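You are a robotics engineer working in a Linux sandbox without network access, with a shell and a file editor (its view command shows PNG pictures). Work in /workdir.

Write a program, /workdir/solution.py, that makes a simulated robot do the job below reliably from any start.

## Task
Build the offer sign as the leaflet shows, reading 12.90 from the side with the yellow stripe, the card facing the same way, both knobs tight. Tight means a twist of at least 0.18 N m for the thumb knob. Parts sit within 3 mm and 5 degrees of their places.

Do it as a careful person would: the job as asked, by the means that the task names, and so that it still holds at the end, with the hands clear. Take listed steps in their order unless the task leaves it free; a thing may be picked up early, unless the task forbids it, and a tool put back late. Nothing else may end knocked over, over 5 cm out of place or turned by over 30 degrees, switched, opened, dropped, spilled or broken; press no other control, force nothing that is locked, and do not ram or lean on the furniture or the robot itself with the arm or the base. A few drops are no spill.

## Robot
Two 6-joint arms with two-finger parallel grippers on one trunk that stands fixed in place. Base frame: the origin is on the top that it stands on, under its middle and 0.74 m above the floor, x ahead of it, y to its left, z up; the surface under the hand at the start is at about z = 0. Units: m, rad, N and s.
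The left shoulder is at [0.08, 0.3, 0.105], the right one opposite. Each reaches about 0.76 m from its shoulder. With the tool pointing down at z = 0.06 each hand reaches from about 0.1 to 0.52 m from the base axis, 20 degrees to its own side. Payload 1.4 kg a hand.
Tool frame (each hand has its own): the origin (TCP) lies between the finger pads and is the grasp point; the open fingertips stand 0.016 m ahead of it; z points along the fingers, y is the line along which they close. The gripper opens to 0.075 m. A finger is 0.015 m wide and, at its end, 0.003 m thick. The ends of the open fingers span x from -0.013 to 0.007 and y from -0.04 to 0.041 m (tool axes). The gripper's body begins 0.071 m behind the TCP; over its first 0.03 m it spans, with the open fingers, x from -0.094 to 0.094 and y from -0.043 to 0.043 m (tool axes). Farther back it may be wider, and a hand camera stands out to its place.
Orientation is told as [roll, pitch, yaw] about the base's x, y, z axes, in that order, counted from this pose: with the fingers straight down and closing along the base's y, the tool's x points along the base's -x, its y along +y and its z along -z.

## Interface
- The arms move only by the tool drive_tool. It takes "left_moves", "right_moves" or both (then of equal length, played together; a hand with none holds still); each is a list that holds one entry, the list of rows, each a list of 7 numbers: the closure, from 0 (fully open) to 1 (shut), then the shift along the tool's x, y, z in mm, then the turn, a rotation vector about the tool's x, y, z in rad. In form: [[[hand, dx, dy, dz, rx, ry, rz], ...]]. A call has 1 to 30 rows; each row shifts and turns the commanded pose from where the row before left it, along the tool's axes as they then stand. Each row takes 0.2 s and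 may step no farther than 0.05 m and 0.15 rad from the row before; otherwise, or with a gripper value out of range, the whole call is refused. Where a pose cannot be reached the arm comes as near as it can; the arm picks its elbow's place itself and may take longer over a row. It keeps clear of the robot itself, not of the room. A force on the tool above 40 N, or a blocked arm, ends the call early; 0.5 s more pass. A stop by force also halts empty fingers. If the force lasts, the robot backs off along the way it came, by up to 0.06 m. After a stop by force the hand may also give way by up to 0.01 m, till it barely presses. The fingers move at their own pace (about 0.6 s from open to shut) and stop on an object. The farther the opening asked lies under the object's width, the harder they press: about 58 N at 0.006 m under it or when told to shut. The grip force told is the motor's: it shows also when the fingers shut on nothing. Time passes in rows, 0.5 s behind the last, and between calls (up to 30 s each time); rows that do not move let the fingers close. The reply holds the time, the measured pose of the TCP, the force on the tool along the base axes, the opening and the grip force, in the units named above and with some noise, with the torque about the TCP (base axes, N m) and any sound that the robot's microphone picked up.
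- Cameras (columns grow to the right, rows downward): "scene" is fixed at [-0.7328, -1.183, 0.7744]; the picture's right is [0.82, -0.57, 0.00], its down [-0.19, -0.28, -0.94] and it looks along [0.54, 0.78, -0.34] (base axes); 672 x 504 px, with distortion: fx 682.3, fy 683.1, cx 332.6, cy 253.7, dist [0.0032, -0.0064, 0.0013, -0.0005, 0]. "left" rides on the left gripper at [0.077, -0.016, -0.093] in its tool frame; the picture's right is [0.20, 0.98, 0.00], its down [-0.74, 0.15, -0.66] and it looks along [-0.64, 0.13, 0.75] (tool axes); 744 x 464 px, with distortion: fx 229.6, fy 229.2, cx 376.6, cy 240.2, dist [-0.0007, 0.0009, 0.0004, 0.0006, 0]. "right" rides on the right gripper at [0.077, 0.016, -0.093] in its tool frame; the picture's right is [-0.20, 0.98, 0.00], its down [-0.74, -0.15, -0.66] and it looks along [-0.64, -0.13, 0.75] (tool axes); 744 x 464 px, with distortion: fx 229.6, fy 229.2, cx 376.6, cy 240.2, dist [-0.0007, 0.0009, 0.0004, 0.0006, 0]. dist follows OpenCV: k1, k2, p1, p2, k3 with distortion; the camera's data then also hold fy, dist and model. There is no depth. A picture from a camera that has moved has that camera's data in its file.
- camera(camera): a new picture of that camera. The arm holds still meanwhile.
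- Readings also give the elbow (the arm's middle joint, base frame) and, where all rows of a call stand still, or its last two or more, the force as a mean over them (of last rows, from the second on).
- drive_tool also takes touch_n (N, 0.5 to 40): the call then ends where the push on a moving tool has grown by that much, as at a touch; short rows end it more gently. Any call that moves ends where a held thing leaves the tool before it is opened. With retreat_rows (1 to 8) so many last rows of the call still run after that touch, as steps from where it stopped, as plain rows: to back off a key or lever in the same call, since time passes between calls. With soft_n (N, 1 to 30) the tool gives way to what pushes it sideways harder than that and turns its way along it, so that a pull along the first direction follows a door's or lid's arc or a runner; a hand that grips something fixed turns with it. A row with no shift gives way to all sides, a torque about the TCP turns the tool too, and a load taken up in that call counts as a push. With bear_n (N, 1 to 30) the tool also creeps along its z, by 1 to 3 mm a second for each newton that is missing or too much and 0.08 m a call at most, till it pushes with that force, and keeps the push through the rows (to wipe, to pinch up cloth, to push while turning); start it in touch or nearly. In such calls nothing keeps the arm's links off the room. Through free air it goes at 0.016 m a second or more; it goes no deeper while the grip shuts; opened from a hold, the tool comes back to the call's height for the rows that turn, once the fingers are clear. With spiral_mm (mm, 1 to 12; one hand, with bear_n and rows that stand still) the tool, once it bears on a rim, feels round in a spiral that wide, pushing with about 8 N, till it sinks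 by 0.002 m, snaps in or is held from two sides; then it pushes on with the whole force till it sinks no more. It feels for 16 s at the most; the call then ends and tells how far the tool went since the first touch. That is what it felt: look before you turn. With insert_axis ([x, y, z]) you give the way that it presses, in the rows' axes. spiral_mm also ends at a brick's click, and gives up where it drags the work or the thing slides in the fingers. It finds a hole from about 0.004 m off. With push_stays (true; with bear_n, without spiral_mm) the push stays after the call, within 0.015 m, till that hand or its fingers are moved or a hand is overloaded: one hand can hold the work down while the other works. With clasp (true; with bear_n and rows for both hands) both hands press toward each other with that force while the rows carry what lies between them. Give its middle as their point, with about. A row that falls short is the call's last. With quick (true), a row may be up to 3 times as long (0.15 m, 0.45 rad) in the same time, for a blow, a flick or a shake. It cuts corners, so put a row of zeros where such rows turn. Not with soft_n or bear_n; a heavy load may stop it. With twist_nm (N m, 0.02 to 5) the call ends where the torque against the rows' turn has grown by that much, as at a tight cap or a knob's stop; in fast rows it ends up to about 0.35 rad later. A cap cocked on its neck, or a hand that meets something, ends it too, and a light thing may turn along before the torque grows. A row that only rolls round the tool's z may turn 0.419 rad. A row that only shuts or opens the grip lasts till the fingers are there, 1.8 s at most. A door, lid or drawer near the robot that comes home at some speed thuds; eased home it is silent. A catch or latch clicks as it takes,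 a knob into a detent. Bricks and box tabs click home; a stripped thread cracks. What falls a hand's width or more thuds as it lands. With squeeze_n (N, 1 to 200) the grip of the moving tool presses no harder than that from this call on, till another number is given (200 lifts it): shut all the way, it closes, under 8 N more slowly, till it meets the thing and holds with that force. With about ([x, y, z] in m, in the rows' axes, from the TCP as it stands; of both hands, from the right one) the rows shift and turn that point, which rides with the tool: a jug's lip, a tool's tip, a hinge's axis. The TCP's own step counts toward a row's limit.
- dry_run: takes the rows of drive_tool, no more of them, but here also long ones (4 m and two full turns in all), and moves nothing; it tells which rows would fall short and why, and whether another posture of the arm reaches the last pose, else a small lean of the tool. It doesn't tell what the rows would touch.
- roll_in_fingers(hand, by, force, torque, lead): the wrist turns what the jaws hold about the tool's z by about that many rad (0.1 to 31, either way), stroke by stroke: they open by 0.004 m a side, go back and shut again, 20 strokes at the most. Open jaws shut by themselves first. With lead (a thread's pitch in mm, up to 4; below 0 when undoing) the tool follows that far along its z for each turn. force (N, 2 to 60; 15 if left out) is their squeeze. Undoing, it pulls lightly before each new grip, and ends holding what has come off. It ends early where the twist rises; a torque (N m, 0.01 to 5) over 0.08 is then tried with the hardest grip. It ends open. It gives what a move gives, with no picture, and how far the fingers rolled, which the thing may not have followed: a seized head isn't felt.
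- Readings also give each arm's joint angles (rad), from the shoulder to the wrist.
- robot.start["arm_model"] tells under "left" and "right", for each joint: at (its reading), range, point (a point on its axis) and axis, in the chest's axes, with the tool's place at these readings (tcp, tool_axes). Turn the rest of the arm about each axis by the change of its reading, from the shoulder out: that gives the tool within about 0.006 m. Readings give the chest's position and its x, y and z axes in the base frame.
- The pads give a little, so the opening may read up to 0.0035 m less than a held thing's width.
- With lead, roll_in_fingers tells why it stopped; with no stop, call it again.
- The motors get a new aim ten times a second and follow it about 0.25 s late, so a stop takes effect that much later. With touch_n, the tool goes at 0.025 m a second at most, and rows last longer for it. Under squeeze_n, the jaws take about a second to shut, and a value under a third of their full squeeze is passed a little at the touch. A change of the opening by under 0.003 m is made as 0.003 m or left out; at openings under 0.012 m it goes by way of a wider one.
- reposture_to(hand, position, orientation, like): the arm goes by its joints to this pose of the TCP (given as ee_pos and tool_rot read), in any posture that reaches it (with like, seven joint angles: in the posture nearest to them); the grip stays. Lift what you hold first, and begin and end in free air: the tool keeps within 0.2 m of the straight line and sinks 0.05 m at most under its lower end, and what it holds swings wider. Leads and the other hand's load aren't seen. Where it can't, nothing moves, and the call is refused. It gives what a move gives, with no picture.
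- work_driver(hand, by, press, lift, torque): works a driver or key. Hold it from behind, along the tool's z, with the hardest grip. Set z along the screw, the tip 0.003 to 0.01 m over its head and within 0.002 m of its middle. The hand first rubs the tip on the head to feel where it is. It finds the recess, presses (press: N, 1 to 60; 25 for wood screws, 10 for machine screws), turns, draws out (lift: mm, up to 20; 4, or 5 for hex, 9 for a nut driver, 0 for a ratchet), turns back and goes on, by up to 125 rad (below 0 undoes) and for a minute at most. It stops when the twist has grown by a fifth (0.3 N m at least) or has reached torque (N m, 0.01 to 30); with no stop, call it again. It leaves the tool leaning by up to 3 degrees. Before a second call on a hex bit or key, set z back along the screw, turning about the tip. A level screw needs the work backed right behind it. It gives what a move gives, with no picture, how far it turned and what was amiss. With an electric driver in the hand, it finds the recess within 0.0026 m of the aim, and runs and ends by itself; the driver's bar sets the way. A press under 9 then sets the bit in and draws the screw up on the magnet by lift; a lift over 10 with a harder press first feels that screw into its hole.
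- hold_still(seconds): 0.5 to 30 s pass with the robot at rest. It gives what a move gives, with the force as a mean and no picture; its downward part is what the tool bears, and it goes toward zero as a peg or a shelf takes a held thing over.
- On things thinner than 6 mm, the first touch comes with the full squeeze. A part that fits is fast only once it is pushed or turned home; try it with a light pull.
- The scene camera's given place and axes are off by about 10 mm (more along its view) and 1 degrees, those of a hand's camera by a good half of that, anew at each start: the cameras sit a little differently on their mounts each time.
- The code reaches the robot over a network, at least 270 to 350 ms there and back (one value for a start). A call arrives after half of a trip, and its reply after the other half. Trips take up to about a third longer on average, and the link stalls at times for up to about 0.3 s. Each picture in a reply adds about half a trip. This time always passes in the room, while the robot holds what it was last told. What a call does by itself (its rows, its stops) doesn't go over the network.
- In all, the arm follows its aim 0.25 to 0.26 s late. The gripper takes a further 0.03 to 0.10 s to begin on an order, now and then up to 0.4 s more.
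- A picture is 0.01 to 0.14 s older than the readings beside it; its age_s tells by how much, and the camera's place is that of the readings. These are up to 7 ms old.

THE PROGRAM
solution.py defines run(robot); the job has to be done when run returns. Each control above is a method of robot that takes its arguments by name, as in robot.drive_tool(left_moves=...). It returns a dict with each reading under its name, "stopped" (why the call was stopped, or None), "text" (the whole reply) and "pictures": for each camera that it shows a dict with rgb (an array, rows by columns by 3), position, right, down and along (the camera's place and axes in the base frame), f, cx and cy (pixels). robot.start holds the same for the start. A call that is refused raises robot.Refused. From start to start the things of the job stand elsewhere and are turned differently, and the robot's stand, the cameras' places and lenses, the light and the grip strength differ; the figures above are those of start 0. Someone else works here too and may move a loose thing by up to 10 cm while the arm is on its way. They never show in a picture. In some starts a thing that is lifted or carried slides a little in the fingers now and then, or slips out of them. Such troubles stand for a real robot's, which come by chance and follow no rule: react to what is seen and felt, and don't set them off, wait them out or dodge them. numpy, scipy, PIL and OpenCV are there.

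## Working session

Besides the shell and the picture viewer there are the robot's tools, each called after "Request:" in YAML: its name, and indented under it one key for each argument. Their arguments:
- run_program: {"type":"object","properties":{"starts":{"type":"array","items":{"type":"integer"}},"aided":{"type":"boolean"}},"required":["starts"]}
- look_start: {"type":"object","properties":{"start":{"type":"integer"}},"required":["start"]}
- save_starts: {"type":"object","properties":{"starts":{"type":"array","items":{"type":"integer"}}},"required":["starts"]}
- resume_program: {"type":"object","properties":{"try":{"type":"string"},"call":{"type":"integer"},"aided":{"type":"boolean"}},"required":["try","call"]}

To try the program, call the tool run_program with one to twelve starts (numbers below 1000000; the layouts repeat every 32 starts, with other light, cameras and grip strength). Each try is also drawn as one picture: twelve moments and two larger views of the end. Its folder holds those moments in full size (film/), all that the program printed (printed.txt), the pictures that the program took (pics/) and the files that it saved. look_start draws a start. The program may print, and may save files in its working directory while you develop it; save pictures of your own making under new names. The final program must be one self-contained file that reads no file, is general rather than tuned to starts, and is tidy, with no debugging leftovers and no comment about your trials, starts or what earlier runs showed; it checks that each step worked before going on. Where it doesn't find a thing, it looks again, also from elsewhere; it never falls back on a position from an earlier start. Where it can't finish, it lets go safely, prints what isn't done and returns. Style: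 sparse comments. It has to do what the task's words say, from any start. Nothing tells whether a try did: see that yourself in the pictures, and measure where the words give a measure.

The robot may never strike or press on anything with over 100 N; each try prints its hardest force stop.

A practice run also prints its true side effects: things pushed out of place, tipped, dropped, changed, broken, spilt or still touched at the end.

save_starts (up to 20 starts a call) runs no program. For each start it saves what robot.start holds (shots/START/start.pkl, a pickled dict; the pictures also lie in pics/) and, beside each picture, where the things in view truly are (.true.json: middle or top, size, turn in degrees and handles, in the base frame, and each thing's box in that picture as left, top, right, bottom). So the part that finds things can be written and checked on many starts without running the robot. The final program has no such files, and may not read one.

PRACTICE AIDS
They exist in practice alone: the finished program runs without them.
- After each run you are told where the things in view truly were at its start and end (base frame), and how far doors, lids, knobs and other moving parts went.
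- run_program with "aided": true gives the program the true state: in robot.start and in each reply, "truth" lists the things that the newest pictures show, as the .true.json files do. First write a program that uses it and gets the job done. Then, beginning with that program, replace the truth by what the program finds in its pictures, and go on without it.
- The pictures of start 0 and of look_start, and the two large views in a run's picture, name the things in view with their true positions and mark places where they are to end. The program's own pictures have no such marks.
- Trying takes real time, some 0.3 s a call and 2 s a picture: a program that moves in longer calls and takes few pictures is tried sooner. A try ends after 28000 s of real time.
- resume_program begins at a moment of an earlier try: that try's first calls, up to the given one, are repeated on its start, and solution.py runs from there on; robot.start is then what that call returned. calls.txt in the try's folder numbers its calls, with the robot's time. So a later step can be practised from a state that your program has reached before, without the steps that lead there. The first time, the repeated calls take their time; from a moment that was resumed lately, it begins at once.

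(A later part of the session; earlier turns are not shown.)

View /workdir/view/a.png

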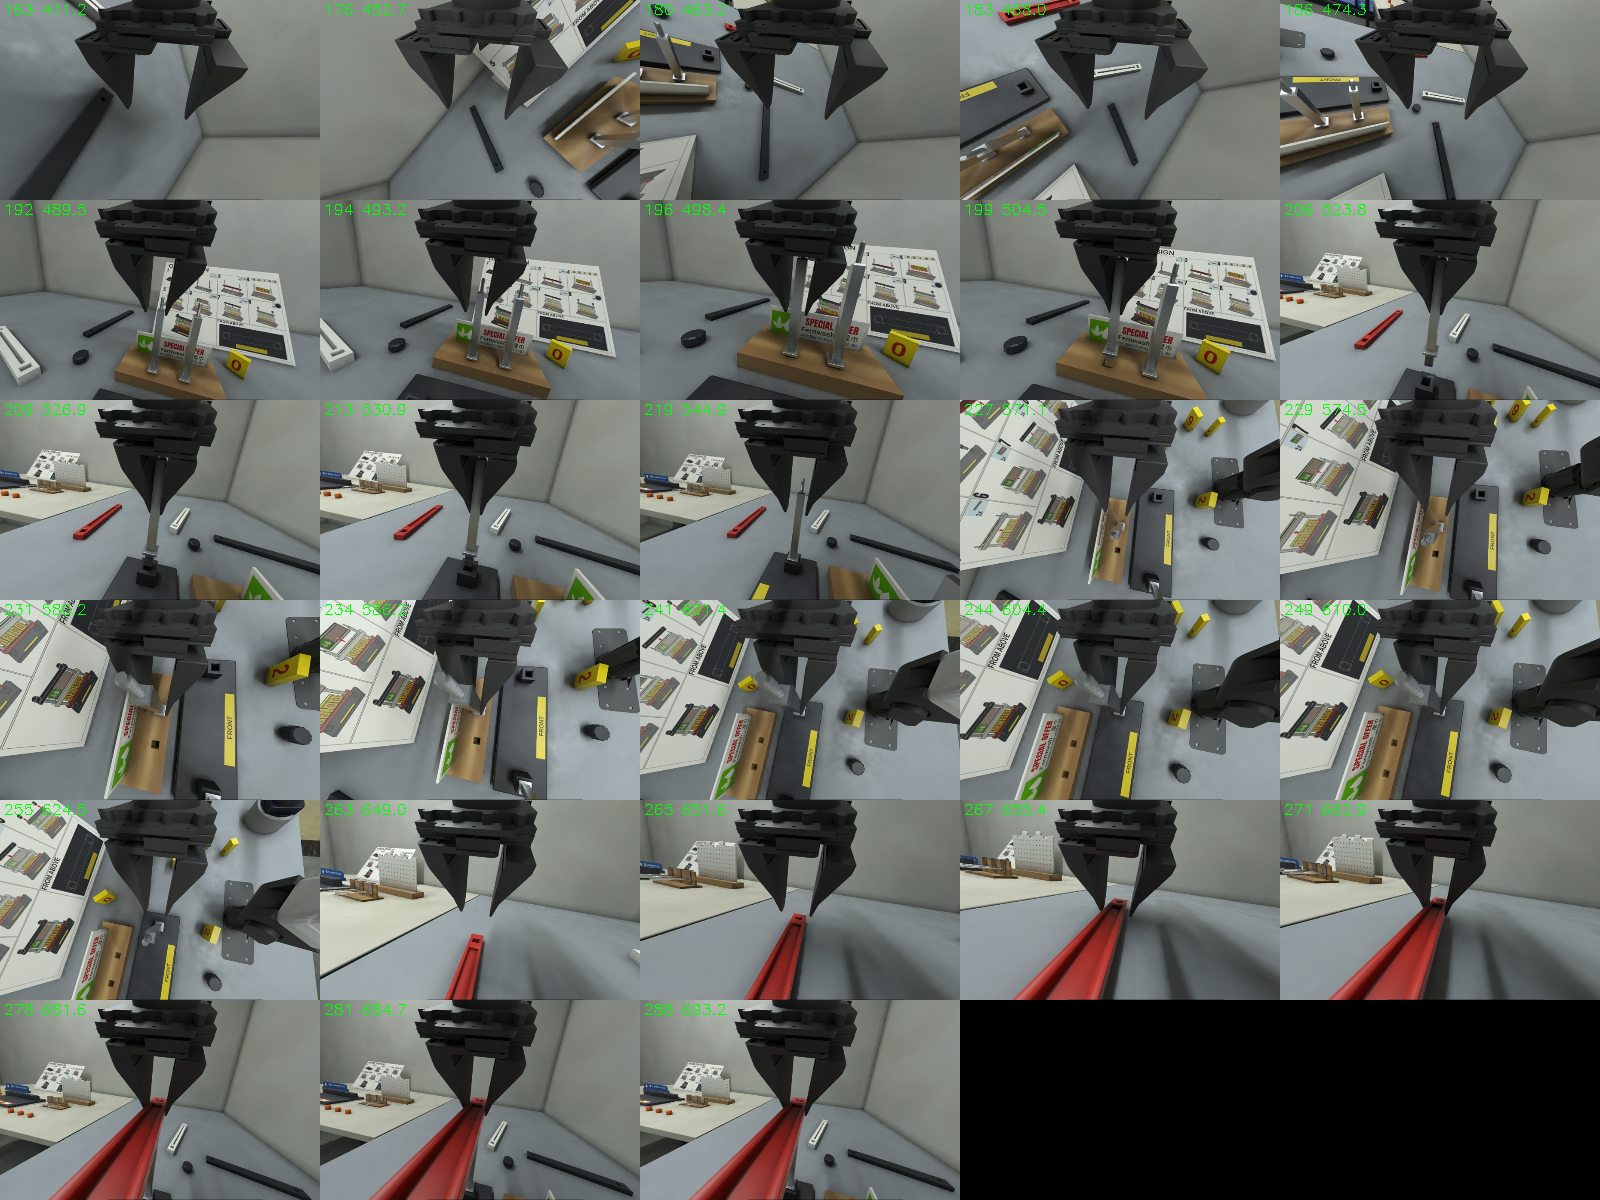

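```bash
cd /workdir/dev && export OMP_NUM_THREADS=1 && python - <<'E'
from off import *
d='042_start324';n=pic_names(d)
t={int(l.split()[0]):l.split()[1] for l in open(f'/workdir/runs/{d}/calls.txt') if l.split()[0].isdigit()}
cs=[c for c in n if 675<float(t[c])<900]
print([(c,t[c]) for c in cs])
ims=[]
for c in cs[:30]:
    im=cv2.resize(raw(d,c),(372,232));cv2.putText(im,'%d %s'%(c,t[c]),(3,14),0,.5,(0,255,0));ims.append(im)
sheet(ims[:24],4)
E
sed -n '275,375p' ../runs/042_start324/calls.txt | awk '{printf "%s:%s:%s ", $1,$2,substr($4,1,3)}'
```

```text
[(277, '681.1'), (278, '681.6'), (280, '684.3'), (281, '684.7'), (287, '692.8'), (288, '693.2'), (297, '722.7'), (298, '723.2'), (307, '751.6'), (309, '754.1'), (311, '759.2'), (314, '765.3'), (324, '790.1'), (327, '798.2'), (330, '804.9'), (334, '816.0'), (339, '829.2'), (342, '833.8'), (345, '842.4'), (348, '848.6'), (354, '874.0'), (356, '876.7'), (358, '881.0'), (364, '891.7')]
275:678.2:dri 276:680.7:dri 277:681.1:cam 278:681.6:cam 279:683.8:dri 280:684.3:cam 281:684.7:cam 282:686.6:dri 283:688.0:dri 284:689.5:dri 285:690.9:dri 286:692.4:dri 287:692.8:cam 288:693.2:cam 289:696.4:dri 290:700.3:dri 291:704.4:dri 292:708.7:dri 293:712.7:dri 294:714.8:dri 295:716.6:dri 296:722.3:dri 297:722.7:cam 298:723.2:cam 299:729.0:dry 300:730.2:rep 301:737.0:dri 302:739.1:dri 303:741.0:dri 304:742.2:rep 305:749.0:dri 306:751.3:dri 307:751.6:cam 308:753.7:dri 309:754.1:cam 310:758.8:dri 311:759.2:cam 312:762.1:dri 313:765.0:dri 314:765.3:cam 315:768.8:rep 316:772.7:dri 317:773.7:rep 318:776.0:dri 319:777.1:rep 320:782.5:dri 321:784.4:dri 322:785.7:rep 323:789.7:dri 324:790.1:cam 325:791.8:rep 326:797.7:dri 327:798.2:cam 328:800.0:rep 329:804.5:dri 330:804.9:cam 331:806.4:rep 332:813.4:dri 333:815.7:dri 334:816.0:cam 335:817.7:rep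 336:823.2:dri 337:825.1:rep 338:828.8:dri 339:829.2:cam 340:831.0:rep 341:833.5:dri 342:833.8:cam 343:835.5:rep 344:842.0:dri 345:842.4:cam 346:843.9:rep 347:848.3:dri 348:848.6:cam 349:850.4:rep 350:854.6:dri 351:869.6:dri 352:870.6:rep 353:873.7:dri 354:874.0:cam 355:876.4:dri 356:876.7:cam 357:880.7:dri 358:881.0:cam 359:882.8:dri 360:884.2:dri 361:885.6:dri 362:888.3:dri 363:891.4:dri 364:891.7:cam 365:895.7:dri 366:897.5:rep 367:904.3:dri 368:907.1:dri 369:907.5:cam 370:908.0:cam 371:910.3:dri 372:910.6:cam 373:911.1:cam 374:913.1:dri 375:914.5:dri 
```

View /workdir/view/a.png

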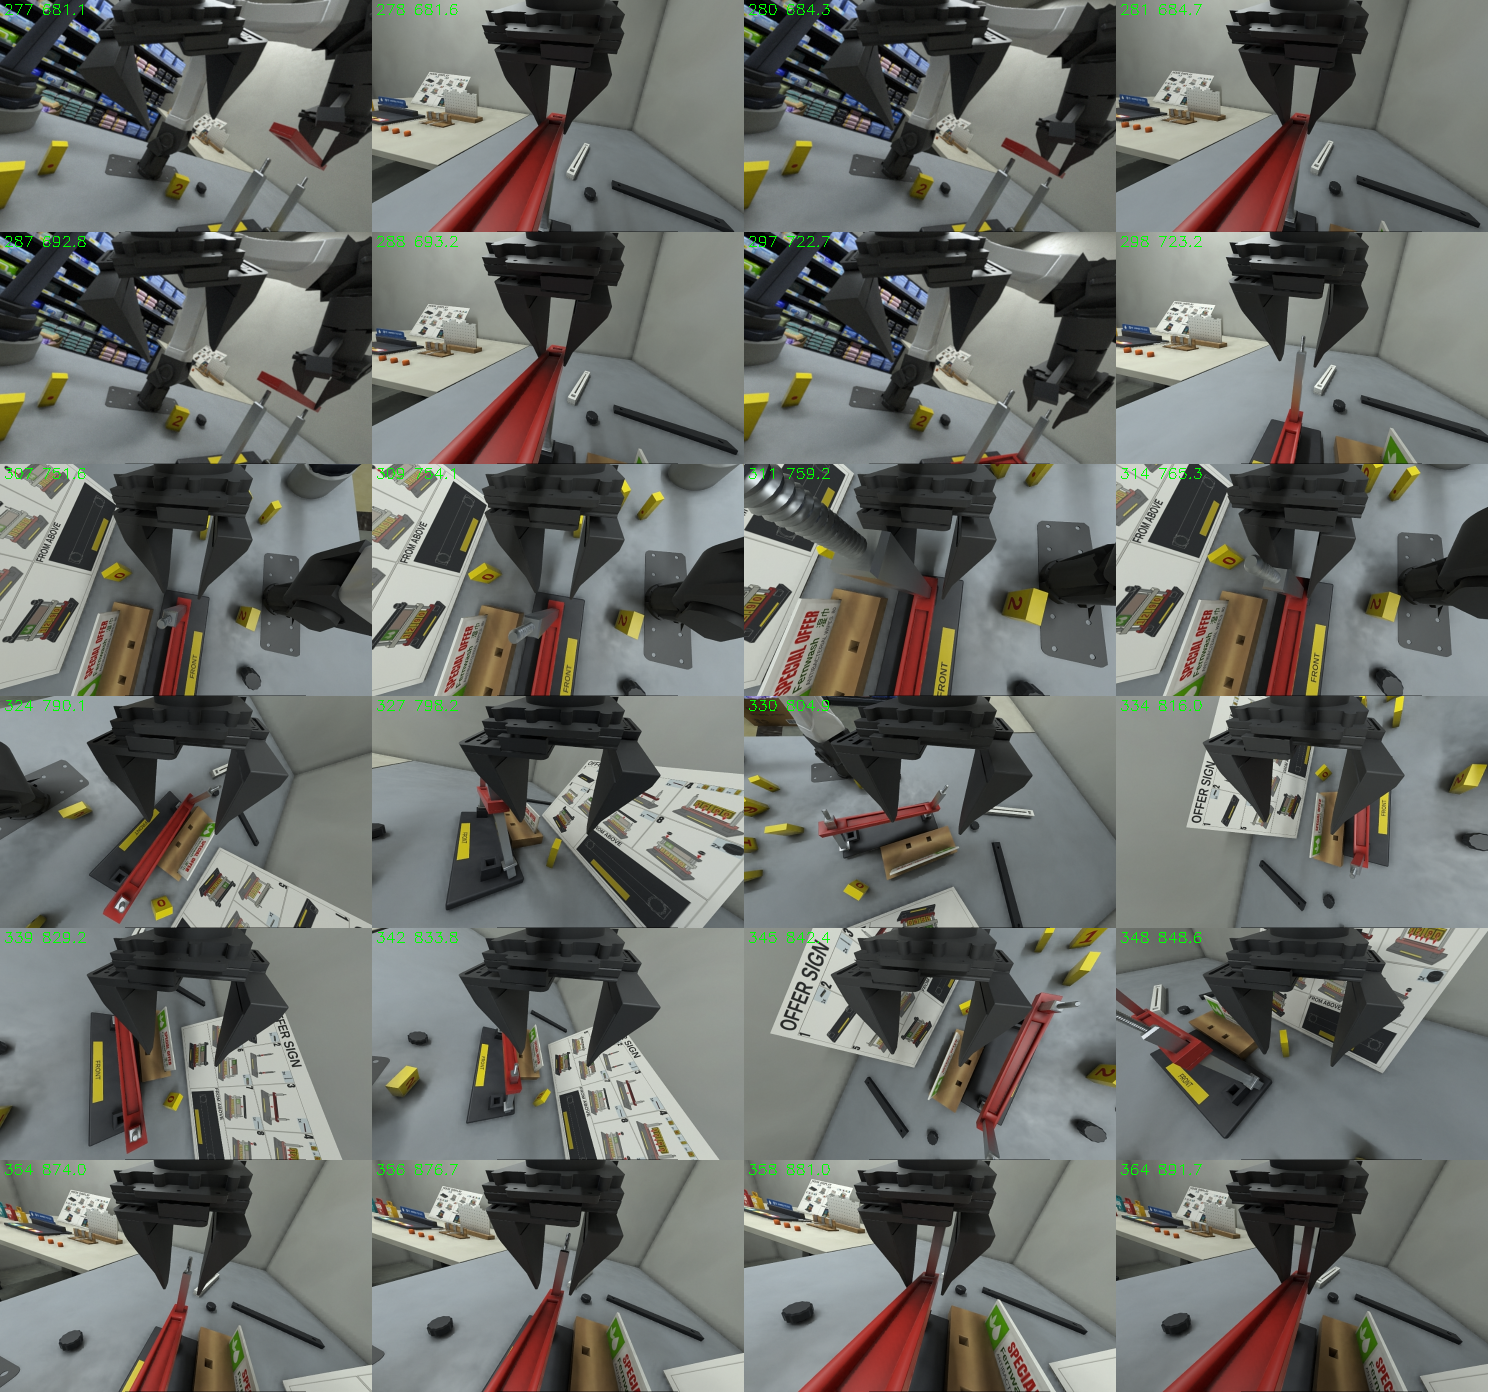

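```bash
cd /workdir && python - <<'E'
import glob,re,numpy as np,collections
pat=re.compile(r'\s*(\d+) (\w+) (\[.*?\]|None|\S+ \S+) ([a-z]+(?: rail| \S)?) bel \[(.*?)\] tilt \[(.*?)\] yaw (\S+)(?: err \[(.*?)\] (\S+) t(\S+))?( hand)?')
Z={'post':99,'tile rail':47,'card rail':104,'top rail':168,'card':136,'knob':189}
S=collections.defaultdict(list)
for f in sorted(glob.glob('runs/03[3-9]_*/log.txt')):
    for l in open(f):
        m=pat.match(l)
        if not m: continue
        n,w,v,name,b,t,yaw,e,_,tt,h=m.groups();b=np.array(eval(b));z=Z.get(name,73)
        if w=='plan' and abs(b[1])<15 and abs(b[0])<115 and b[2]>35: print('REFETCH',f,l[:150].strip())
        if w=='both' and not h:
            x=0 if name[:4]=='tile' and name!='tile rail' else abs(b[0])-100*(name in('post','knob'))
            S[name if z!=73 else 'tile'].append((max(abs(x),abs(b[1]),abs(b[2]-z)),np.hypot(*eval(t)),f[5:17],l[:140].strip()))
for k,v in S.items():
    print(k,len(v),np.percentile([a[0] for a in v],[50,90,99,100]).round(1),np.percentile([a[1] for a in v],[50,90,99,100]).round(0))
    for a in sorted(v)[-2:]: print('    ',a[2:])
E
sed -n '/def support/,/^class/p' src/g_sight.py
```

```text
REFETCH runs/034_start138/log.txt 483 plan [ 1.3411 -1.      1.      0.    ] tile 0 bel [64.0, -2.1, 67.9] tilt [-3.3, -6.9] yaw 0.5 err [4.0, -2.1, -5.1] 0.5 t0
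REFETCH runs/034_start140/log.txt 611 plan [ 0.01 -1.    1.    0.  ] card bel [-0.0, -3.4, 136.8] tilt [5.2, -2.8] yaw -0.0 err [-0.0, -1.4, 0.8] -0.0 t4
REFETCH runs/035_start185/log.txt 520 plan None tile . bel [-15.3, -1.4, 73.4] tilt [19.9, 39.1] yaw -0.5 err [9.7, -0.4, 0.4] -0.5 t0
REFETCH runs/035_start185/log.txt 520 plan None tile . bel [-15.3, -1.4, 73.4] tilt [19.9, 39.1] yaw -0.5 err [9.7, -0.4, 0.4] -0.5 t0
REFETCH runs/035_start186/log.txt 272 plan [1.9066 1.     1.     0.01  ] tile rail bel [3.4, 0.5, 50.0] tilt [-1.5, -8.2] yaw -179.5 err [3.4, 0.5, 3.0] 0.5 t0
REFETCH runs/035_start186/log.txt 697 plan [ 1.0935 -1.      1.      0.    ] tile 0 bel [63.5, -1.6, 68.4] tilt [6.3, -10.4] yaw 0.3 err [3.5, -1.6, -4.6] -0.7 t0
REFETCH runs/037_start194/log.txt 912 plan [0.125 1.    1.    0.   ] knob bel [98.6, 1.3, 191.2] tilt [80.1, -31.6] yaw -60.1 err [-1.4, 1.3, 1.2] -1.1 t0
REFETCH runs/039_start211/log.txt 539 plan [ 1.0246 -1.      1.      0.    ] tile 0 bel [63.9, -1.4, 69.5] tilt [7.6, -16.9] yaw 0.0 err [4.9, -1.4, -3.5] 0.0 t0
post 118 [0.6 1.  1.5 1.6] [ 3.  8. 15. 17.]
     ('037_start189', '240 both [0.8173 0.6044] post bel [101.5, 0.1, 98.4] tilt [14.9, -0.5] yaw 0.2 err [1.5, 0.1, -0.6] -0.8 t0')
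     ('037_start190', '177 both [0.8624 0.7021] post bel [-100.9, 0.4, 100.6] tilt [0.9, -0.1] yaw 0.3 err [-0.5, 0.4, 1.6] 0.3 t0')
tile rail 60 [0.5 0.8 2.  3.4] [ 2.  4.  9. 10.]
     ('039_start201', '234 both [0.9588] tile rail bel [0.2, 0.3, 48.1] tilt [1.8, 0.4] yaw 179.8 err [0.2, 0.3, 1.1] -0.2 t0')
     ('035_start186', '272 both [0.5529 0.9318] tile rail bel [3.4, 0.5, 50.0] tilt [-1.5, -8.2] yaw -179.5 err [3.4, 0.5, 3.0] 0.5 t0')
tile 276 [0.6 1.2 2.7 5.1] [ 5.  9. 56. 73.]
     ('035_start186', '697 both [1.     0.8889] tile 0 bel [63.5, -1.6, 68.4] tilt [6.3, -10.4] yaw 0.3 err [3.5, -1.6, -4.6] -0.7 t0')
     ('034_start138', '483 both [0.95   0.7619] tile 0 bel [64.0, -2.1, 67.9] tilt [-3.3, -6.9] yaw 0.5 err [4.0, -2.1, -5.1] 0.5 t0')
card rail 78 [  0.6  97.8 145.4 211.5] [ 3. 11. 47. 59.]
     ('037_start189', '601 both [0.3918 0.6883] card rail bel [-4.4, 4.4, 229.6] tilt [-11.7, -13.2] yaw -179.8')
     ('037_start189', '724 both [0.4375 0.7722] card rail bel [-211.5, 64.4, 61.4] tilt [-3.9, -3.3] yaw -70.8')
card 54 [0.6 1.2 2.7 3.4] [3. 6. 8. 9.]
     ('035_start191', '633 both [0.7423 0.9474] card bel [-0.0, -2.0, 136.4] tilt [-8.1, -1.5] yaw 0.0 err [1.0, -1.0, 0.4] 0.0 t3')
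     ('034_start140', '611 both [0.9872 0.6304] card bel [-0.0, -3.4, 136.8] tilt [5.2, -2.8] yaw -0.0 err [-0.0, -1.4, 0.8] -0.0 t4')
top rail 53 [0.6 0.9 1.1 1.1] [2. 4. 5. 5.]
     ('039_start209', '651 both [0.9082 0.9825] top rail bel [1.1, 0.9, 168.2] tilt [0.4, -0.9] yaw 0.1 err [0.1, -0.1, 0.2] 0.1 t0')
     ('039_start205', '638 both [0.9167 0.9681] top rail bel [1.1, 0.8, 167.9] tilt [1.8, -0.1] yaw 179.9 err [0.1, 0.8, -0.1] -0.1 t0')
knob 107 [1.2 1.6 2.2 3.1] [ 5. 12. 21. 86.]
     ('037_start194', '912 both [0.9744 0.5769] knob bel [98.6, 1.3, 191.2] tilt [80.1, -31.6] yaw -60.1 err [-1.4, 1.3, 1.2] -1.1 t0')
     ('037_start190', '945 both [0.575  0.3673] knob bel [100.5, 0.1, 185.9] tilt [2.4, -0.7] yaw 90.0 err [0.8, 0.8, -4.1] 17.0 t0')
        def support(guess, need=np.inf):
            arm.cal[LENS] = guess
            return self.track(picture, fingers, need=need) or 0

        shares = np.convolve([support(guess) for guess in guesses], [0.5, 1, 0.5], "same")
        tries = itertools.product((0.85, 0.75, 0.65), range(4), guesses[np.argsort(-shares)[:3]])
        found = any(support(guess, need) >= need for need, _, guess in tries)
        self.things.remove(fingers)
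        if not found:
            raise Failure(f"the {arm.name} camera does not show its fingers")

    def from_above(self, shape, pictures, views, height, centre, radius, cell):
        """The shape's colour on a level plane, as all pictures show it together."""
        steps = np.arange(-radius, radius, cell)
        points = np.stack(np.broadcast_arrays(centre[0] + steps[:, None], centre[1] + steps, height), -1)
        total, weights = np.zeros((2, len(steps), len(steps)), np.float32)
        for picture, view in zip(pictures, views):
            seen = apply(inv(picture.pose()), points)
            u = picture.pixels(seen)
            weight = picture.lookup(view, u) / norm(seen) ** 3
            total += weight * picture.tint(shape.colour, u)
            weights += weight
        return points, total / (weights + 0.5), (weights > 0).astype(np.float32)

    def polish(self, shape, poses, pictures, views):
        """The pose near the given ones that the pictures' colours bear out best, and its score."""
        merit = [colour_match(picture, shape, poses, view)[1].mean()
                 / norm(pos(picture.pose()) - pos(poses).mean(0)) for picture, view in zip(pictures, views)]
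        chosen = np.argsort(merit)[::-1][:5]

        def score(poses):
            fits, shown = np.moveaxis([colour_match(pictures[k], shape, poses, views[k]) for k in chosen], 1, 0)
            return (fits * shown).sum(0) / (shown.sum(0) + 0.15)

        step = np.diag([0.005, 0.005, 0, 0, 0, min(0.008 / shape.size.max(), 0.2)])
        return climb(score, poses, step, (1.5, 1, 0.5, 0.3), keep=6)

    def hunt(self, shape, pictures, allowed, centre, radius, turns=UPRIGHT, tries=6):
        """Poses on the table at which the pictures show a shape, with their scores."""
        views, cell, seeds = [self.open_view(picture) for picture in pictures], 0.004, []
        for rest in shape.resting(turns):
            size = abs(axes(rest)) @ shape.size
            points, plan, covered = self.from_above(shape, pictures, views, 0.7 * size[2], centre, radius, cell)
            yaws = np.arange(0, np.pi, 0.09 if size.max() > 0.1 else 0.4)
            responses = np.array([footprint_response(plan, covered, size, yaw, cell) for yaw in yaws])
            best = responses.max(0) * allowed(points)
            peaks = np.argwhere((best > 0.1) & (best == cv2.dilate(best, np.ones((9, 9), np.uint8))))
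            seeds += [(best[i, j], frame(points[i, j] * [1, 1, 0], rot(2, yaws[responses[:, i, j].argmax()])) @ rest)
                      for i, j in peaks]
        spins = rot(2, np.arange(0, 2 * np.pi, np.pi if shape.size.max() > 0.1 else np.pi / 8))
        return [self.polish(shape, frame(pos(seed), spins @ axes(seed)), pictures, views)
                for _, seed in sorted(seeds, key=lambda seed: -seed[0])[:tries]]

    def nearest_views(self, T, pictures, count):
        """The pictures that show a place from nearest."""
        def merit(picture):
            return in_sight(picture, apply(T, 0.01 * np.eye(3)), FIXTURES).mean() / norm(pos(picture.pose()) - pos(T))
        return sorted(pictures, key=merit, reverse=True)[:count]

    def sharpen(self, shape, T, pictures):
        """The pose on the table near T at which the edges fit several pictures at once."""
        for spread in (0.007, 0.0025):
            outlines = [Outline(picture, shape, T, self.boxes()) for picture in self.nearest_views(T, pictures, 6)]
            outlines = [outline for outline in outlines if len(outline.points) >= 10]
            if outlines:
                T = edge_search(outlines, T, np.diag([spread, spread, 0, 0, 0, min(spread / shape.size.max(), 0.1)]) ** 2)
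        return T

    def support(self, thing, T, pictures, spread=FOUND):
        """The share of a thing's edges that the pictures would show if it stood at T."""
        self.put(thing, T, spread)
        shares = [self.track(picture, thing, need=np.inf) for picture in self.nearest_views(T, pictures, 4)]
        thing.T = None
        return np.mean([share for share in shares if share is not None] or 0)

    def settle_on(self, thing, T, pictures, spread=FOUND):
        self.put(thing, T, spread)
        for picture in self.nearest_views(T, pictures, 6):
            self.take_in(picture, [thing])

    def find_base(self, picture):
        """The base by its yellow stripe, in one picture of a camera whose place is only roughly known."""
        count, labels = cv2.connectedComponents(((picture.colours[YELLOW] > 20) * picture.free).astype(np.uint8))
        best = None, 0
        for label in range(1, count):
            spots = picture.on_plane(np.argwhere(labels == label)[:, ::-1], 0.015)[:, :2]
            if len(spots) < 80 or not np.isfinite(spots).all() or spots[:, 0].mean() > 0.47:
                continue
            middle = spots.mean(0)
            spread, directions = np.linalg.eigh(np.cov(spots.T))
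            width, length = np.sqrt(12 * spread)
            if 0.09 < length < 0.15 and 0.01 < width < 0.026:
                yaws = np.arctan2(*directions[::-1, 1]) + np.array([0, np.pi])
                poses = frame(np.r_[middle, 0], rot(2, yaws)) @ frame((0, 0.035, 0.018))
                hit = climb(lambda T: np.prod(colour_match(picture, BASE, T, picture.free), 0), poses,
                            np.diag([0.005, 0.005, 0.008, 0.03, 0.03, 0.04]), (1, 1, 0.6, 0.35, 0.2))
                if hit[1] > best[1] and abs(wrap(yaw_of(hit[0]) + QUARTER)) < 1.4:
                    best = hit
        return best


def footprint_response(plan, covered, size, yaw, cell):
    """How much a rectangle at each place of a plan stands out from the strip around it."""
    half = int(norm(size[:2]) / 2 / cell) + 5
    steps = np.arange(-half, half + 1) * cell
    local = abs(np.stack(np.broadcast_arrays(steps[:, None], steps), -1) @ rot(2, yaw)[:2, :2])
    outside = (local - size[:2] / 2).max(-1)
    means = []
    for region in (outside < 0, (outside > 0.004) & (outside < 0.014)):
        kernel = (region / region.sum()).astype(np.float32)
        share = cv2.filter2D(covered, -1, kernel)
        means.append(cv2.filter2D(plan, -1, kernel) / np.maximum(share, 0.05))
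    return (means[0] - means[1]) * ramp(share, 0.2, 0.6)


class Calibration:
```

```bash
cd /workdir && export OMP_NUM_THREADS=1 && python - <<'E'
import sys; sys.path.insert(0,'tools')
from ed import *
sits='''    def sits(self, thing, seats):
        """Whether a thing lies in one of the seats. Tiles have play along their groove until the row is full."""
        if thing.T is None or thing.arm:
            return False
        errors = np.array([between(np.eye(4), inv(seat.place()) @ thing.T) for seat in seats])
        if thing.shape is KNOB:
            errors[:, 2], errors[:, 5] = np.maximum(errors[:, 2], 0), 0
        if thing in self.tiles:
            errors[:, 0] *= 0.2
        return ((abs(errors[:, :3]).max(1) < 0.003) & (norm(errors[:, 3:]) < 0.08)).any()

'''
rep('r_job',sits,'',1)
rep('m_handle','    def insert(self, arm, seat):\n',sits+'    def insert(self, arm, seat):\n',1)
rep('m_handle','''        self.release(arm, seat.place() @ frame(along), SEATED)
''','''        seated = seat.place() @ frame(along)
        self.release(arm, seated, SEATED)
''',1)
rep('m_handle','''(0.45 if thing in self.knobs else 0.55):
            raise Astray(thing)
''','''(0.45 if thing in self.knobs else 0.55):
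            raise Astray(thing)
        if not self.sits(thing, [seat]):
            self.decide_between(thing, (seated, thing.T))
''',1)
rep('j3_seek','''    def examine(self, thing):
        """Look at a thing that has tumbled from above and from two sides, to tell which way up it lies."""
''','''    def look_around(self, thing):
        """Take pictures of a thing from above and from two sides."""
''',1)
rep('j3_seek','''            self.best_view(points, partial(merit, way), [thing])
        self.settle_on(''','''            self.best_view(points, partial(merit, way), [thing])

    def decide_between(self, thing, poses):
        self.look_around(thing)
        pictures = self.pictures[-3:]
        note("decide", [self.support(thing, T, pictures, STANDING) for T in poses], None)
        self.settle_on(thing, max(poses, key=lambda T: self.support(thing, T, pictures, STANDING)), pictures, STANDING)
        note("decided", None, thing)

    def examine(self, thing):
        """Tell which way up a thing lies that has tumbled."""
        self.look_around(thing)
        self.settle_on(''',1)
rep('k_grasp','''        if thing.shape in IN_HOLDER and upright or direct and direct.cost < floor + 1.3:
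''','''        threaded = thing in self.rails and thing.T[2, 3] > LYING and norm((pos(thing.T) - pos(self.base.T))[:2]) < 0.012
        if thing.shape in IN_HOLDER and upright or threaded or direct and direct.cost < floor + 1.3:
''',1)
E
grep -n "def look_around" -A22 src/j3_seek.py; cat dev/both2.py | head -30; for r in 034_start138 035_start186 039_start211 037_start194 034_start140; do ls runs/$r/looks.pkl; done
```

```text
109:    def look_around(self, thing):
110-        """Take pictures of a thing from above and from two sides."""
111-        points = apply(thing.T, grid([-0.5, 0, 0.5], [-0.5, 0.5], [-0.5, 0, 0.5]) * thing.shape.size)
112-        sideways = unit(np.cross(thing.T[:3, thing.shape.size.argmax()] + 0.01 * EX, EZ))
113-
114-        def merit(way, shown, rays, q):
115-            ray = rays.mean(1)
116-            return 3 * shown.mean(1) * ramp(norm(ray), 0.7, 0.15) * ramp(unit(ray) @ unit(way), 0.3, 1)
117-
118-        for way in (EZ, 0.7 * EZ + sideways, 0.7 * EZ - sideways):
119-            self.best_view(points, partial(merit, way), [thing])
120-
121-    def decide_between(self, thing, poses):
122-        self.look_around(thing)
123-        pictures = self.pictures[-3:]
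124-        note("decide", [self.support(thing, T, pictures, STANDING) for T in poses], None)
125-        self.settle_on(thing, max(poses, key=lambda T: self.support(thing, T, pictures, STANDING)), pictures, STANDING)
126-        note("decided", None, thing)
127-
128-    def examine(self, thing):
129-        """Tell which way up a thing lies that has tumbled."""
130-        self.look_around(thing)
131-        self.settle_on(thing, self.stance(thing, thing.T, self.traces(thing))[0], self.pictures, FALLEN)
from both import *
ims=[]
for call in sys.argv[2:]:
    j,arm,t,ps=replay(sys.argv[1],int(call))
    for p in ps: print({x.name:round(float(s),2) for x,s in j.take_in(p,skip=[t]).items() if s is not None})
    print([r1(pos(inv(j.base.T)@p.pose())) for p in ps])
    for p in ps:
        im=draw(p,[(x.shape,x.pose()) for x in j.known() if x is not j.leaflet],2,j.boxes([x for x in j.things]));ims.append(im)
sheet(ims,1)
runs/034_start138/looks.pkl
runs/035_start186/looks.pkl
runs/039_start211/looks.pkl
runs/037_start194/looks.pkl
runs/034_start140/looks.pkl
```

```bash
cd /workdir && export OMP_NUM_THREADS=1 && python - <<'E'
import sys; sys.path.insert(0,'tools')
from ed import *
rep('j3_seek','thing.T[:3, thing.shape.size.argmax()] + 0.01 * EX, EZ))','thing.T[:3, thing.shape.size.argmax()] + 0.1 * thing.T[:3, 0] + 0.01 * EX, EZ))',1)
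E
cat > dev/r_look.py <<'E'
CASES={'039_start211':537,'035_start186':270,'037_start194':910,'034_start140':609,'034_start138':481}
def run(robot):
    def when(d): return {int(l.split()[0]):float(l.split()[1]) for l in open(f'/workdir/runs/{d}/calls.txt') if l.split()[0].isdigit()}[CASES[d]]
    d=min(CASES,key=lambda d:abs(when(d)-robot.start['clock']));robot=Rec(robot);f=open(f'/workdir/runs/{d}/looks.pkl','rb')
    while True:
        u=Upk(f);u.robot=robot;job=u.load()
        if job.call==CASES[d]: break
    robot.n=job.call;JOB[0]=job;job.pools={a:posture_pool(a) for a in job.arms};job.drive.take(robot.start)
    for t in job.truth: robot.truth[(t['name'],tuple(t['centre']))]=t
    old=restore(f'/workdir/runs/{d}/s1.pkl');job.windows={a:old.windows[b] for a,b in zip(job.arms,old.arms)}
    arm,t=job.focus;seated=t.T
    job.look_with_both(arm,t);wrong=t.T
    job.decide_between(t,(seated,t.T))
    for off in ((0,0,.006),(0,0,.003),(.004,0,0),(0,.004,0),(.0035,-.0015,-.004)):
        print(off,job.support(t,seated@frame(off),job.pictures[-3:],STANDING))
    job.put(t,seated);job.clear_hands();print(d,''.join(l for l in open('log.txt') if 'ODD' not in l))
E
python tools/build.py dev/common.py dev/r_look.py; cd dev; python - <<'E'
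from off import *
for d,c in {'039_start211':537,'035_start186':270,'037_start194':910,'034_start140':609,'034_start138':481}.items(): print(d,[k for k in looks(d) if abs(k-c)<6])
E
```

```text
039_start211 [537]
035_start186 [270]
037_start194 [905, 910]
034_start140 [604, 609]
034_start138 [481]
```

Request:
resume_program:
  try: "039_start211"
  call: 537
  aided: true

```text
start 211: the program ran to its end; ended at 1216 s after 17 calls; force stops 0; side effects: none; picture: runs/043_start211/film.png
truly, at the start (base frame, m): tile rail middle [0.231, 0.262, 0.007], turned -90.0 degrees; card rail middle [0.337, 0.149, 0.01], turned -89.0 degrees; top rail middle [0.51, 0.209, 0.006], turned -123.0 degrees; sign post middle [0.36, -0.135, 0.091], turned -94.0 degrees; sign post middle [0.355, -0.195, 0.091], turned -94.0 degrees; offer card middle [0.401, -0.168, 0.043], turned -94.0 degrees; figure one tile middle [0.355, -0.399, 0.025], turned -92.0 degrees; figure two tile middle [0.217, -0.246, 0.025], turned 162.0 degrees; decimal point tile middle [0.167, -0.016, 0.025], turned 40.0 degrees; figure nine tile middle [0.265, -0.488, 0.025], turned -24.0 degrees; figure zero tile middle [0.308, -0.307, 0.025], turned -163.0 degrees; thumb knob middle [0.111, 0.01, 0.01], turned 109.0 degrees; thumb knob middle [0.162, 0.118, 0.01], turned 57.0 degrees; figure three tile middle [0.315, -0.4, 0.025], turned -86.0 degrees; post holder middle [0.377, -0.166, 0.012], turned -94.0 degrees; figure six tile middle [0.235, -0.33, 0.025], turned -92.0 degrees
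truly, at the end (base frame, m): tile rail middle [0.25, -0.05, 0.047], turned 90.0 degrees; card rail middle [0.337, 0.149, 0.01], turned -89.0 degrees; top rail middle [0.51, 0.209, 0.006], turned -123.0 degrees; sign post middle [0.25, 0.05, 0.099], turned 0.0 degrees; sign post middle [0.25, -0.15, 0.099], turned -90.0 degrees; offer card middle [0.401, -0.168, 0.043], turned -94.0 degrees; figure one tile middle [0.25, 0.015, 0.073], turned -90.0 degrees; figure two tile middle [0.25, -0.02, 0.073], turned -90.0 degrees; decimal point tile middle [0.25, -0.046, 0.073], turned -90.0 degrees; figure nine tile middle [0.25, -0.072, 0.073], turned -90.0 degrees; figure zero tile middle [0.25, -0.109, 0.073], turned -90.0 degrees; thumb knob middle [0.111, 0.01, 0.01], turned 109.0 degrees; thumb knob middle [0.162, 0.118, 0.01], turned 57.0 degrees; figure three tile middle [0.315, -0.4, 0.025], turned -86.0 degrees; figure six tile middle [0.235, -0.33, 0.025], turned -92.0 degrees; lane divider middle [0.27, -0.699, 0.026], turned -92.0 degrees
(0, 0, 0.006) 0.7865602031597198
(0, 0, 0.003) 0.8815476190476191
(0.004, 0, 0) 0.8000511277604074
(0, 0.004, 0) 0.8122726289501111
(0.0035, -0.0015, -0.004) 0.7032227032227033
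039_start211  539 both [0.9167 0.9   ] tile 0 bel [64.1, -1.4, 69.1] tilt [7.8, -18.5] yaw -0.0 err [5.1, -1.4, -3.9] -0.0 t0
 550 decide [0.805  0.7335]
 550 decided None tile 0 bel [59.8, -0.5, 72.8] tilt [1.0, -1.7] yaw -0.1 err [0.8, -0.5, -0.2] -0.1 t0
```

Request:
resume_program:
  try: "035_start186"
  call: 270
  aided: true

```text
start 186: the program ran to its end; ended at 665 s after 16 calls; force stops 0; side effects: none; picture: runs/044_start186/film.png
truly, at the start (base frame, m): tile rail middle [0.244, 0.203, 0.007], turned -77.0 degrees; card rail middle [0.329, 0.152, 0.01], turned 100.0 degrees; top rail middle [0.496, 0.078, 0.006], turned -37.0 degrees; sign post middle [0.385, -0.11, 0.091], turned -90.0 degrees; sign post middle [0.385, -0.17, 0.091], turned -90.0 degrees; offer card middle [0.429, -0.14, 0.043], turned -90.0 degrees; figure one tile middle [0.144, -0.467, 0.025], turned 107.0 degrees; figure two tile middle [0.13, -0.398, 0.025], turned 153.0 degrees; decimal point tile middle [0.4, -0.309, 0.025], turned -58.0 degrees; figure nine tile middle [0.493, -0.141, 0.025], turned -140.0 degrees; figure zero tile middle [0.333, -0.245, 0.025], turned 112.0 degrees; thumb knob middle [0.116, 0.166, 0.01], turned -128.0 degrees; post holder middle [0.405, -0.14, 0.012], turned -90.0 degrees; offer sign leaflet middle [0.625, -0.297, 0.133], turned -90.0 degrees; figure six tile middle [0.235, -0.43, 0.025], turned -92.0 degrees; sign base middle [0.25, -0.15, 0.018], turned -90.0 degrees
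truly, at the end (base frame, m): tile rail middle [0.25, -0.15, 0.047], turned -90.0 degrees; card rail middle [0.329, 0.152, 0.01], turned 100.0 degrees; top rail middle [0.496, 0.078, 0.006], turned -37.0 degrees; sign post middle [0.25, -0.05, 0.099], turned 0.0 degrees; sign post middle [0.25, -0.25, 0.099], turned -90.0 degrees; offer card middle [0.429, -0.14, 0.043], turned -90.0 degrees; figure one tile middle [0.144, -0.467, 0.025], turned 107.0 degrees; figure two tile middle [0.13, -0.398, 0.025], turned 153.0 degrees; decimal point tile middle [0.4, -0.309, 0.025], turned -58.0 degrees; figure nine tile middle [0.493, -0.141, 0.025], turned -140.0 degrees; figure zero tile middle [0.333, -0.245, 0.025], turned 112.0 degrees; thumb knob middle [0.15, -0.089, 0.01], turned -24.0 degrees; figure six tile middle [0.235, -0.43, 0.025], turned -92.0 degrees; figure three tile middle [0.315, -0.5, 0.025], turned -86.0 degrees
(0, 0, 0.006) 0.8622283416382551
(0, 0, 0.003) 0.9398320142141818
(0.004, 0, 0) 0.9497128198579139
(0, 0.004, 0) 0.9538359788359788
(0.0035, -0.0015, -0.004) 0.8523372762503197
035_start186  272 both [0.7531 0.9231] tile rail bel [0.7, 0.3, 46.7] tilt [1.9, -8.3] yaw -179.9 err [0.7, 0.3, -0.3] 0.1 t0
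 283 decide [0.9578 0.9544]
 283 decided None tile rail bel [0.5, 0.1, 47.1] tilt [-0.4, -0.6] yaw -179.9 err [0.5, 0.1, 0.1] 0.1 t0
```

```bash
cd /workdir/dev && export OMP_NUM_THREADS=1 && cat > dec.py <<'E'
from off import *
for d,c,d2 in (('039_start211',537,'043_start211'),('035_start186',270,'044_start186')):
    j=looks(d)[c];arm,t=j.focus;seated=t.T;n=pic_names(d2);ps=[]
    names=sorted([f[:-4] for f in os.listdir(f'/workdir/runs/{d2}/pics') if f.endswith('png')],key=lambda f:int(f.split('_')[0]))[-3:]
    for a in j.arms: a.q=mirrored(a,PARK)
    for nm in names:
        for a in j.arms: a.q=mirrored(a,PARK)
        p=load_pic(j,d2,nm);j.take_in(p,skip=[t]);ps.append(p)
    print(d,[r1(pos(inv(seated)@p.pose())) for p in ps]);before=j.snapshot()
    for off in ((0,0,0),(0,0,.006),(0,0,.003),(.004,0,0),(0,.004,0),(0,-.004,0),(.0035,-.0015,-.004),(.0034,0,.003)):
        j.restore(before);j.settle_on(t,seated@frame(off),ps,STANDING)
        print(off,r1(pos(inv(seated)@t.T)),np.round([f.support if f else -1 for f in (j.fit(p,t,SNUG) for p in ps)],2))
    if '211' in d: sheet([lines(p,[(t.shape,seated)],4,pos(seated),100) for p in ps],3)
E
python dec.py
```

```text
039_start211 [[8.0, 11.3, 159.8], [-26.2, -170.3, 116.6], [63.0, 162.8, 59.3]]
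(0, 0, 0) [-0.5, -0.4, 0.1] [0.63 0.91 0.78]
(0, 0, 0.006) [-0.3, 1.3, 5.9] [0.57 0.74 0.71]
(0, 0, 0.003) [-0.6, 0.7, 2.5] [0.73 0.92 0.44]
(0.004, 0, 0) [-0.3, -0.3, 0.0] [0.63 0.91 0.76]
(0, 0.004, 0) [-0.5, 0.0, 0.1] [0.63 0.91 0.67]
(0, -0.004, 0) [-0.5, -0.8, 0.1] [0.63 0.91 0.82]
(0.0035, -0.0015, -0.004) [-0.0, -0.2, -3.5] [0.48 0.93 0.72]
(0.0034, 0, 0.003) [-0.4, 0.7, 2.5] [0.77 0.92 0.51]
035_start186 [[-28.0, 0.6, 272.2], [-44.7, -125.6, 208.7], [-38.4, 148.7, 156.9]]
(0, 0, 0) [-0.4, -0.1, 0.1] [0.99 0.93 0.92]
(0, 0, 0.006) [1.0, 1.1, 5.6] [0.93 0.47 0.38]
(0, 0, 0.003) [-0.2, -0.6, 2.4] [1.   0.9  0.84]
(0.004, 0, 0) [0.1, -0.1, 0.1] [0.99 0.93 0.92]
(0, 0.004, 0) [-0.4, 0.2, 0.1] [1.   0.92 0.93]
(0, -0.004, 0) [-0.5, -0.5, 0.1] [0.99 0.91 0.91]
(0.0035, -0.0015, -0.004) [2.8, -0.5, -3.8] [0.82 0.86 0.56]
(0.0034, 0, 0.003) [0.3, -0.5, 2.3] [0.98 0.91 0.84]
```

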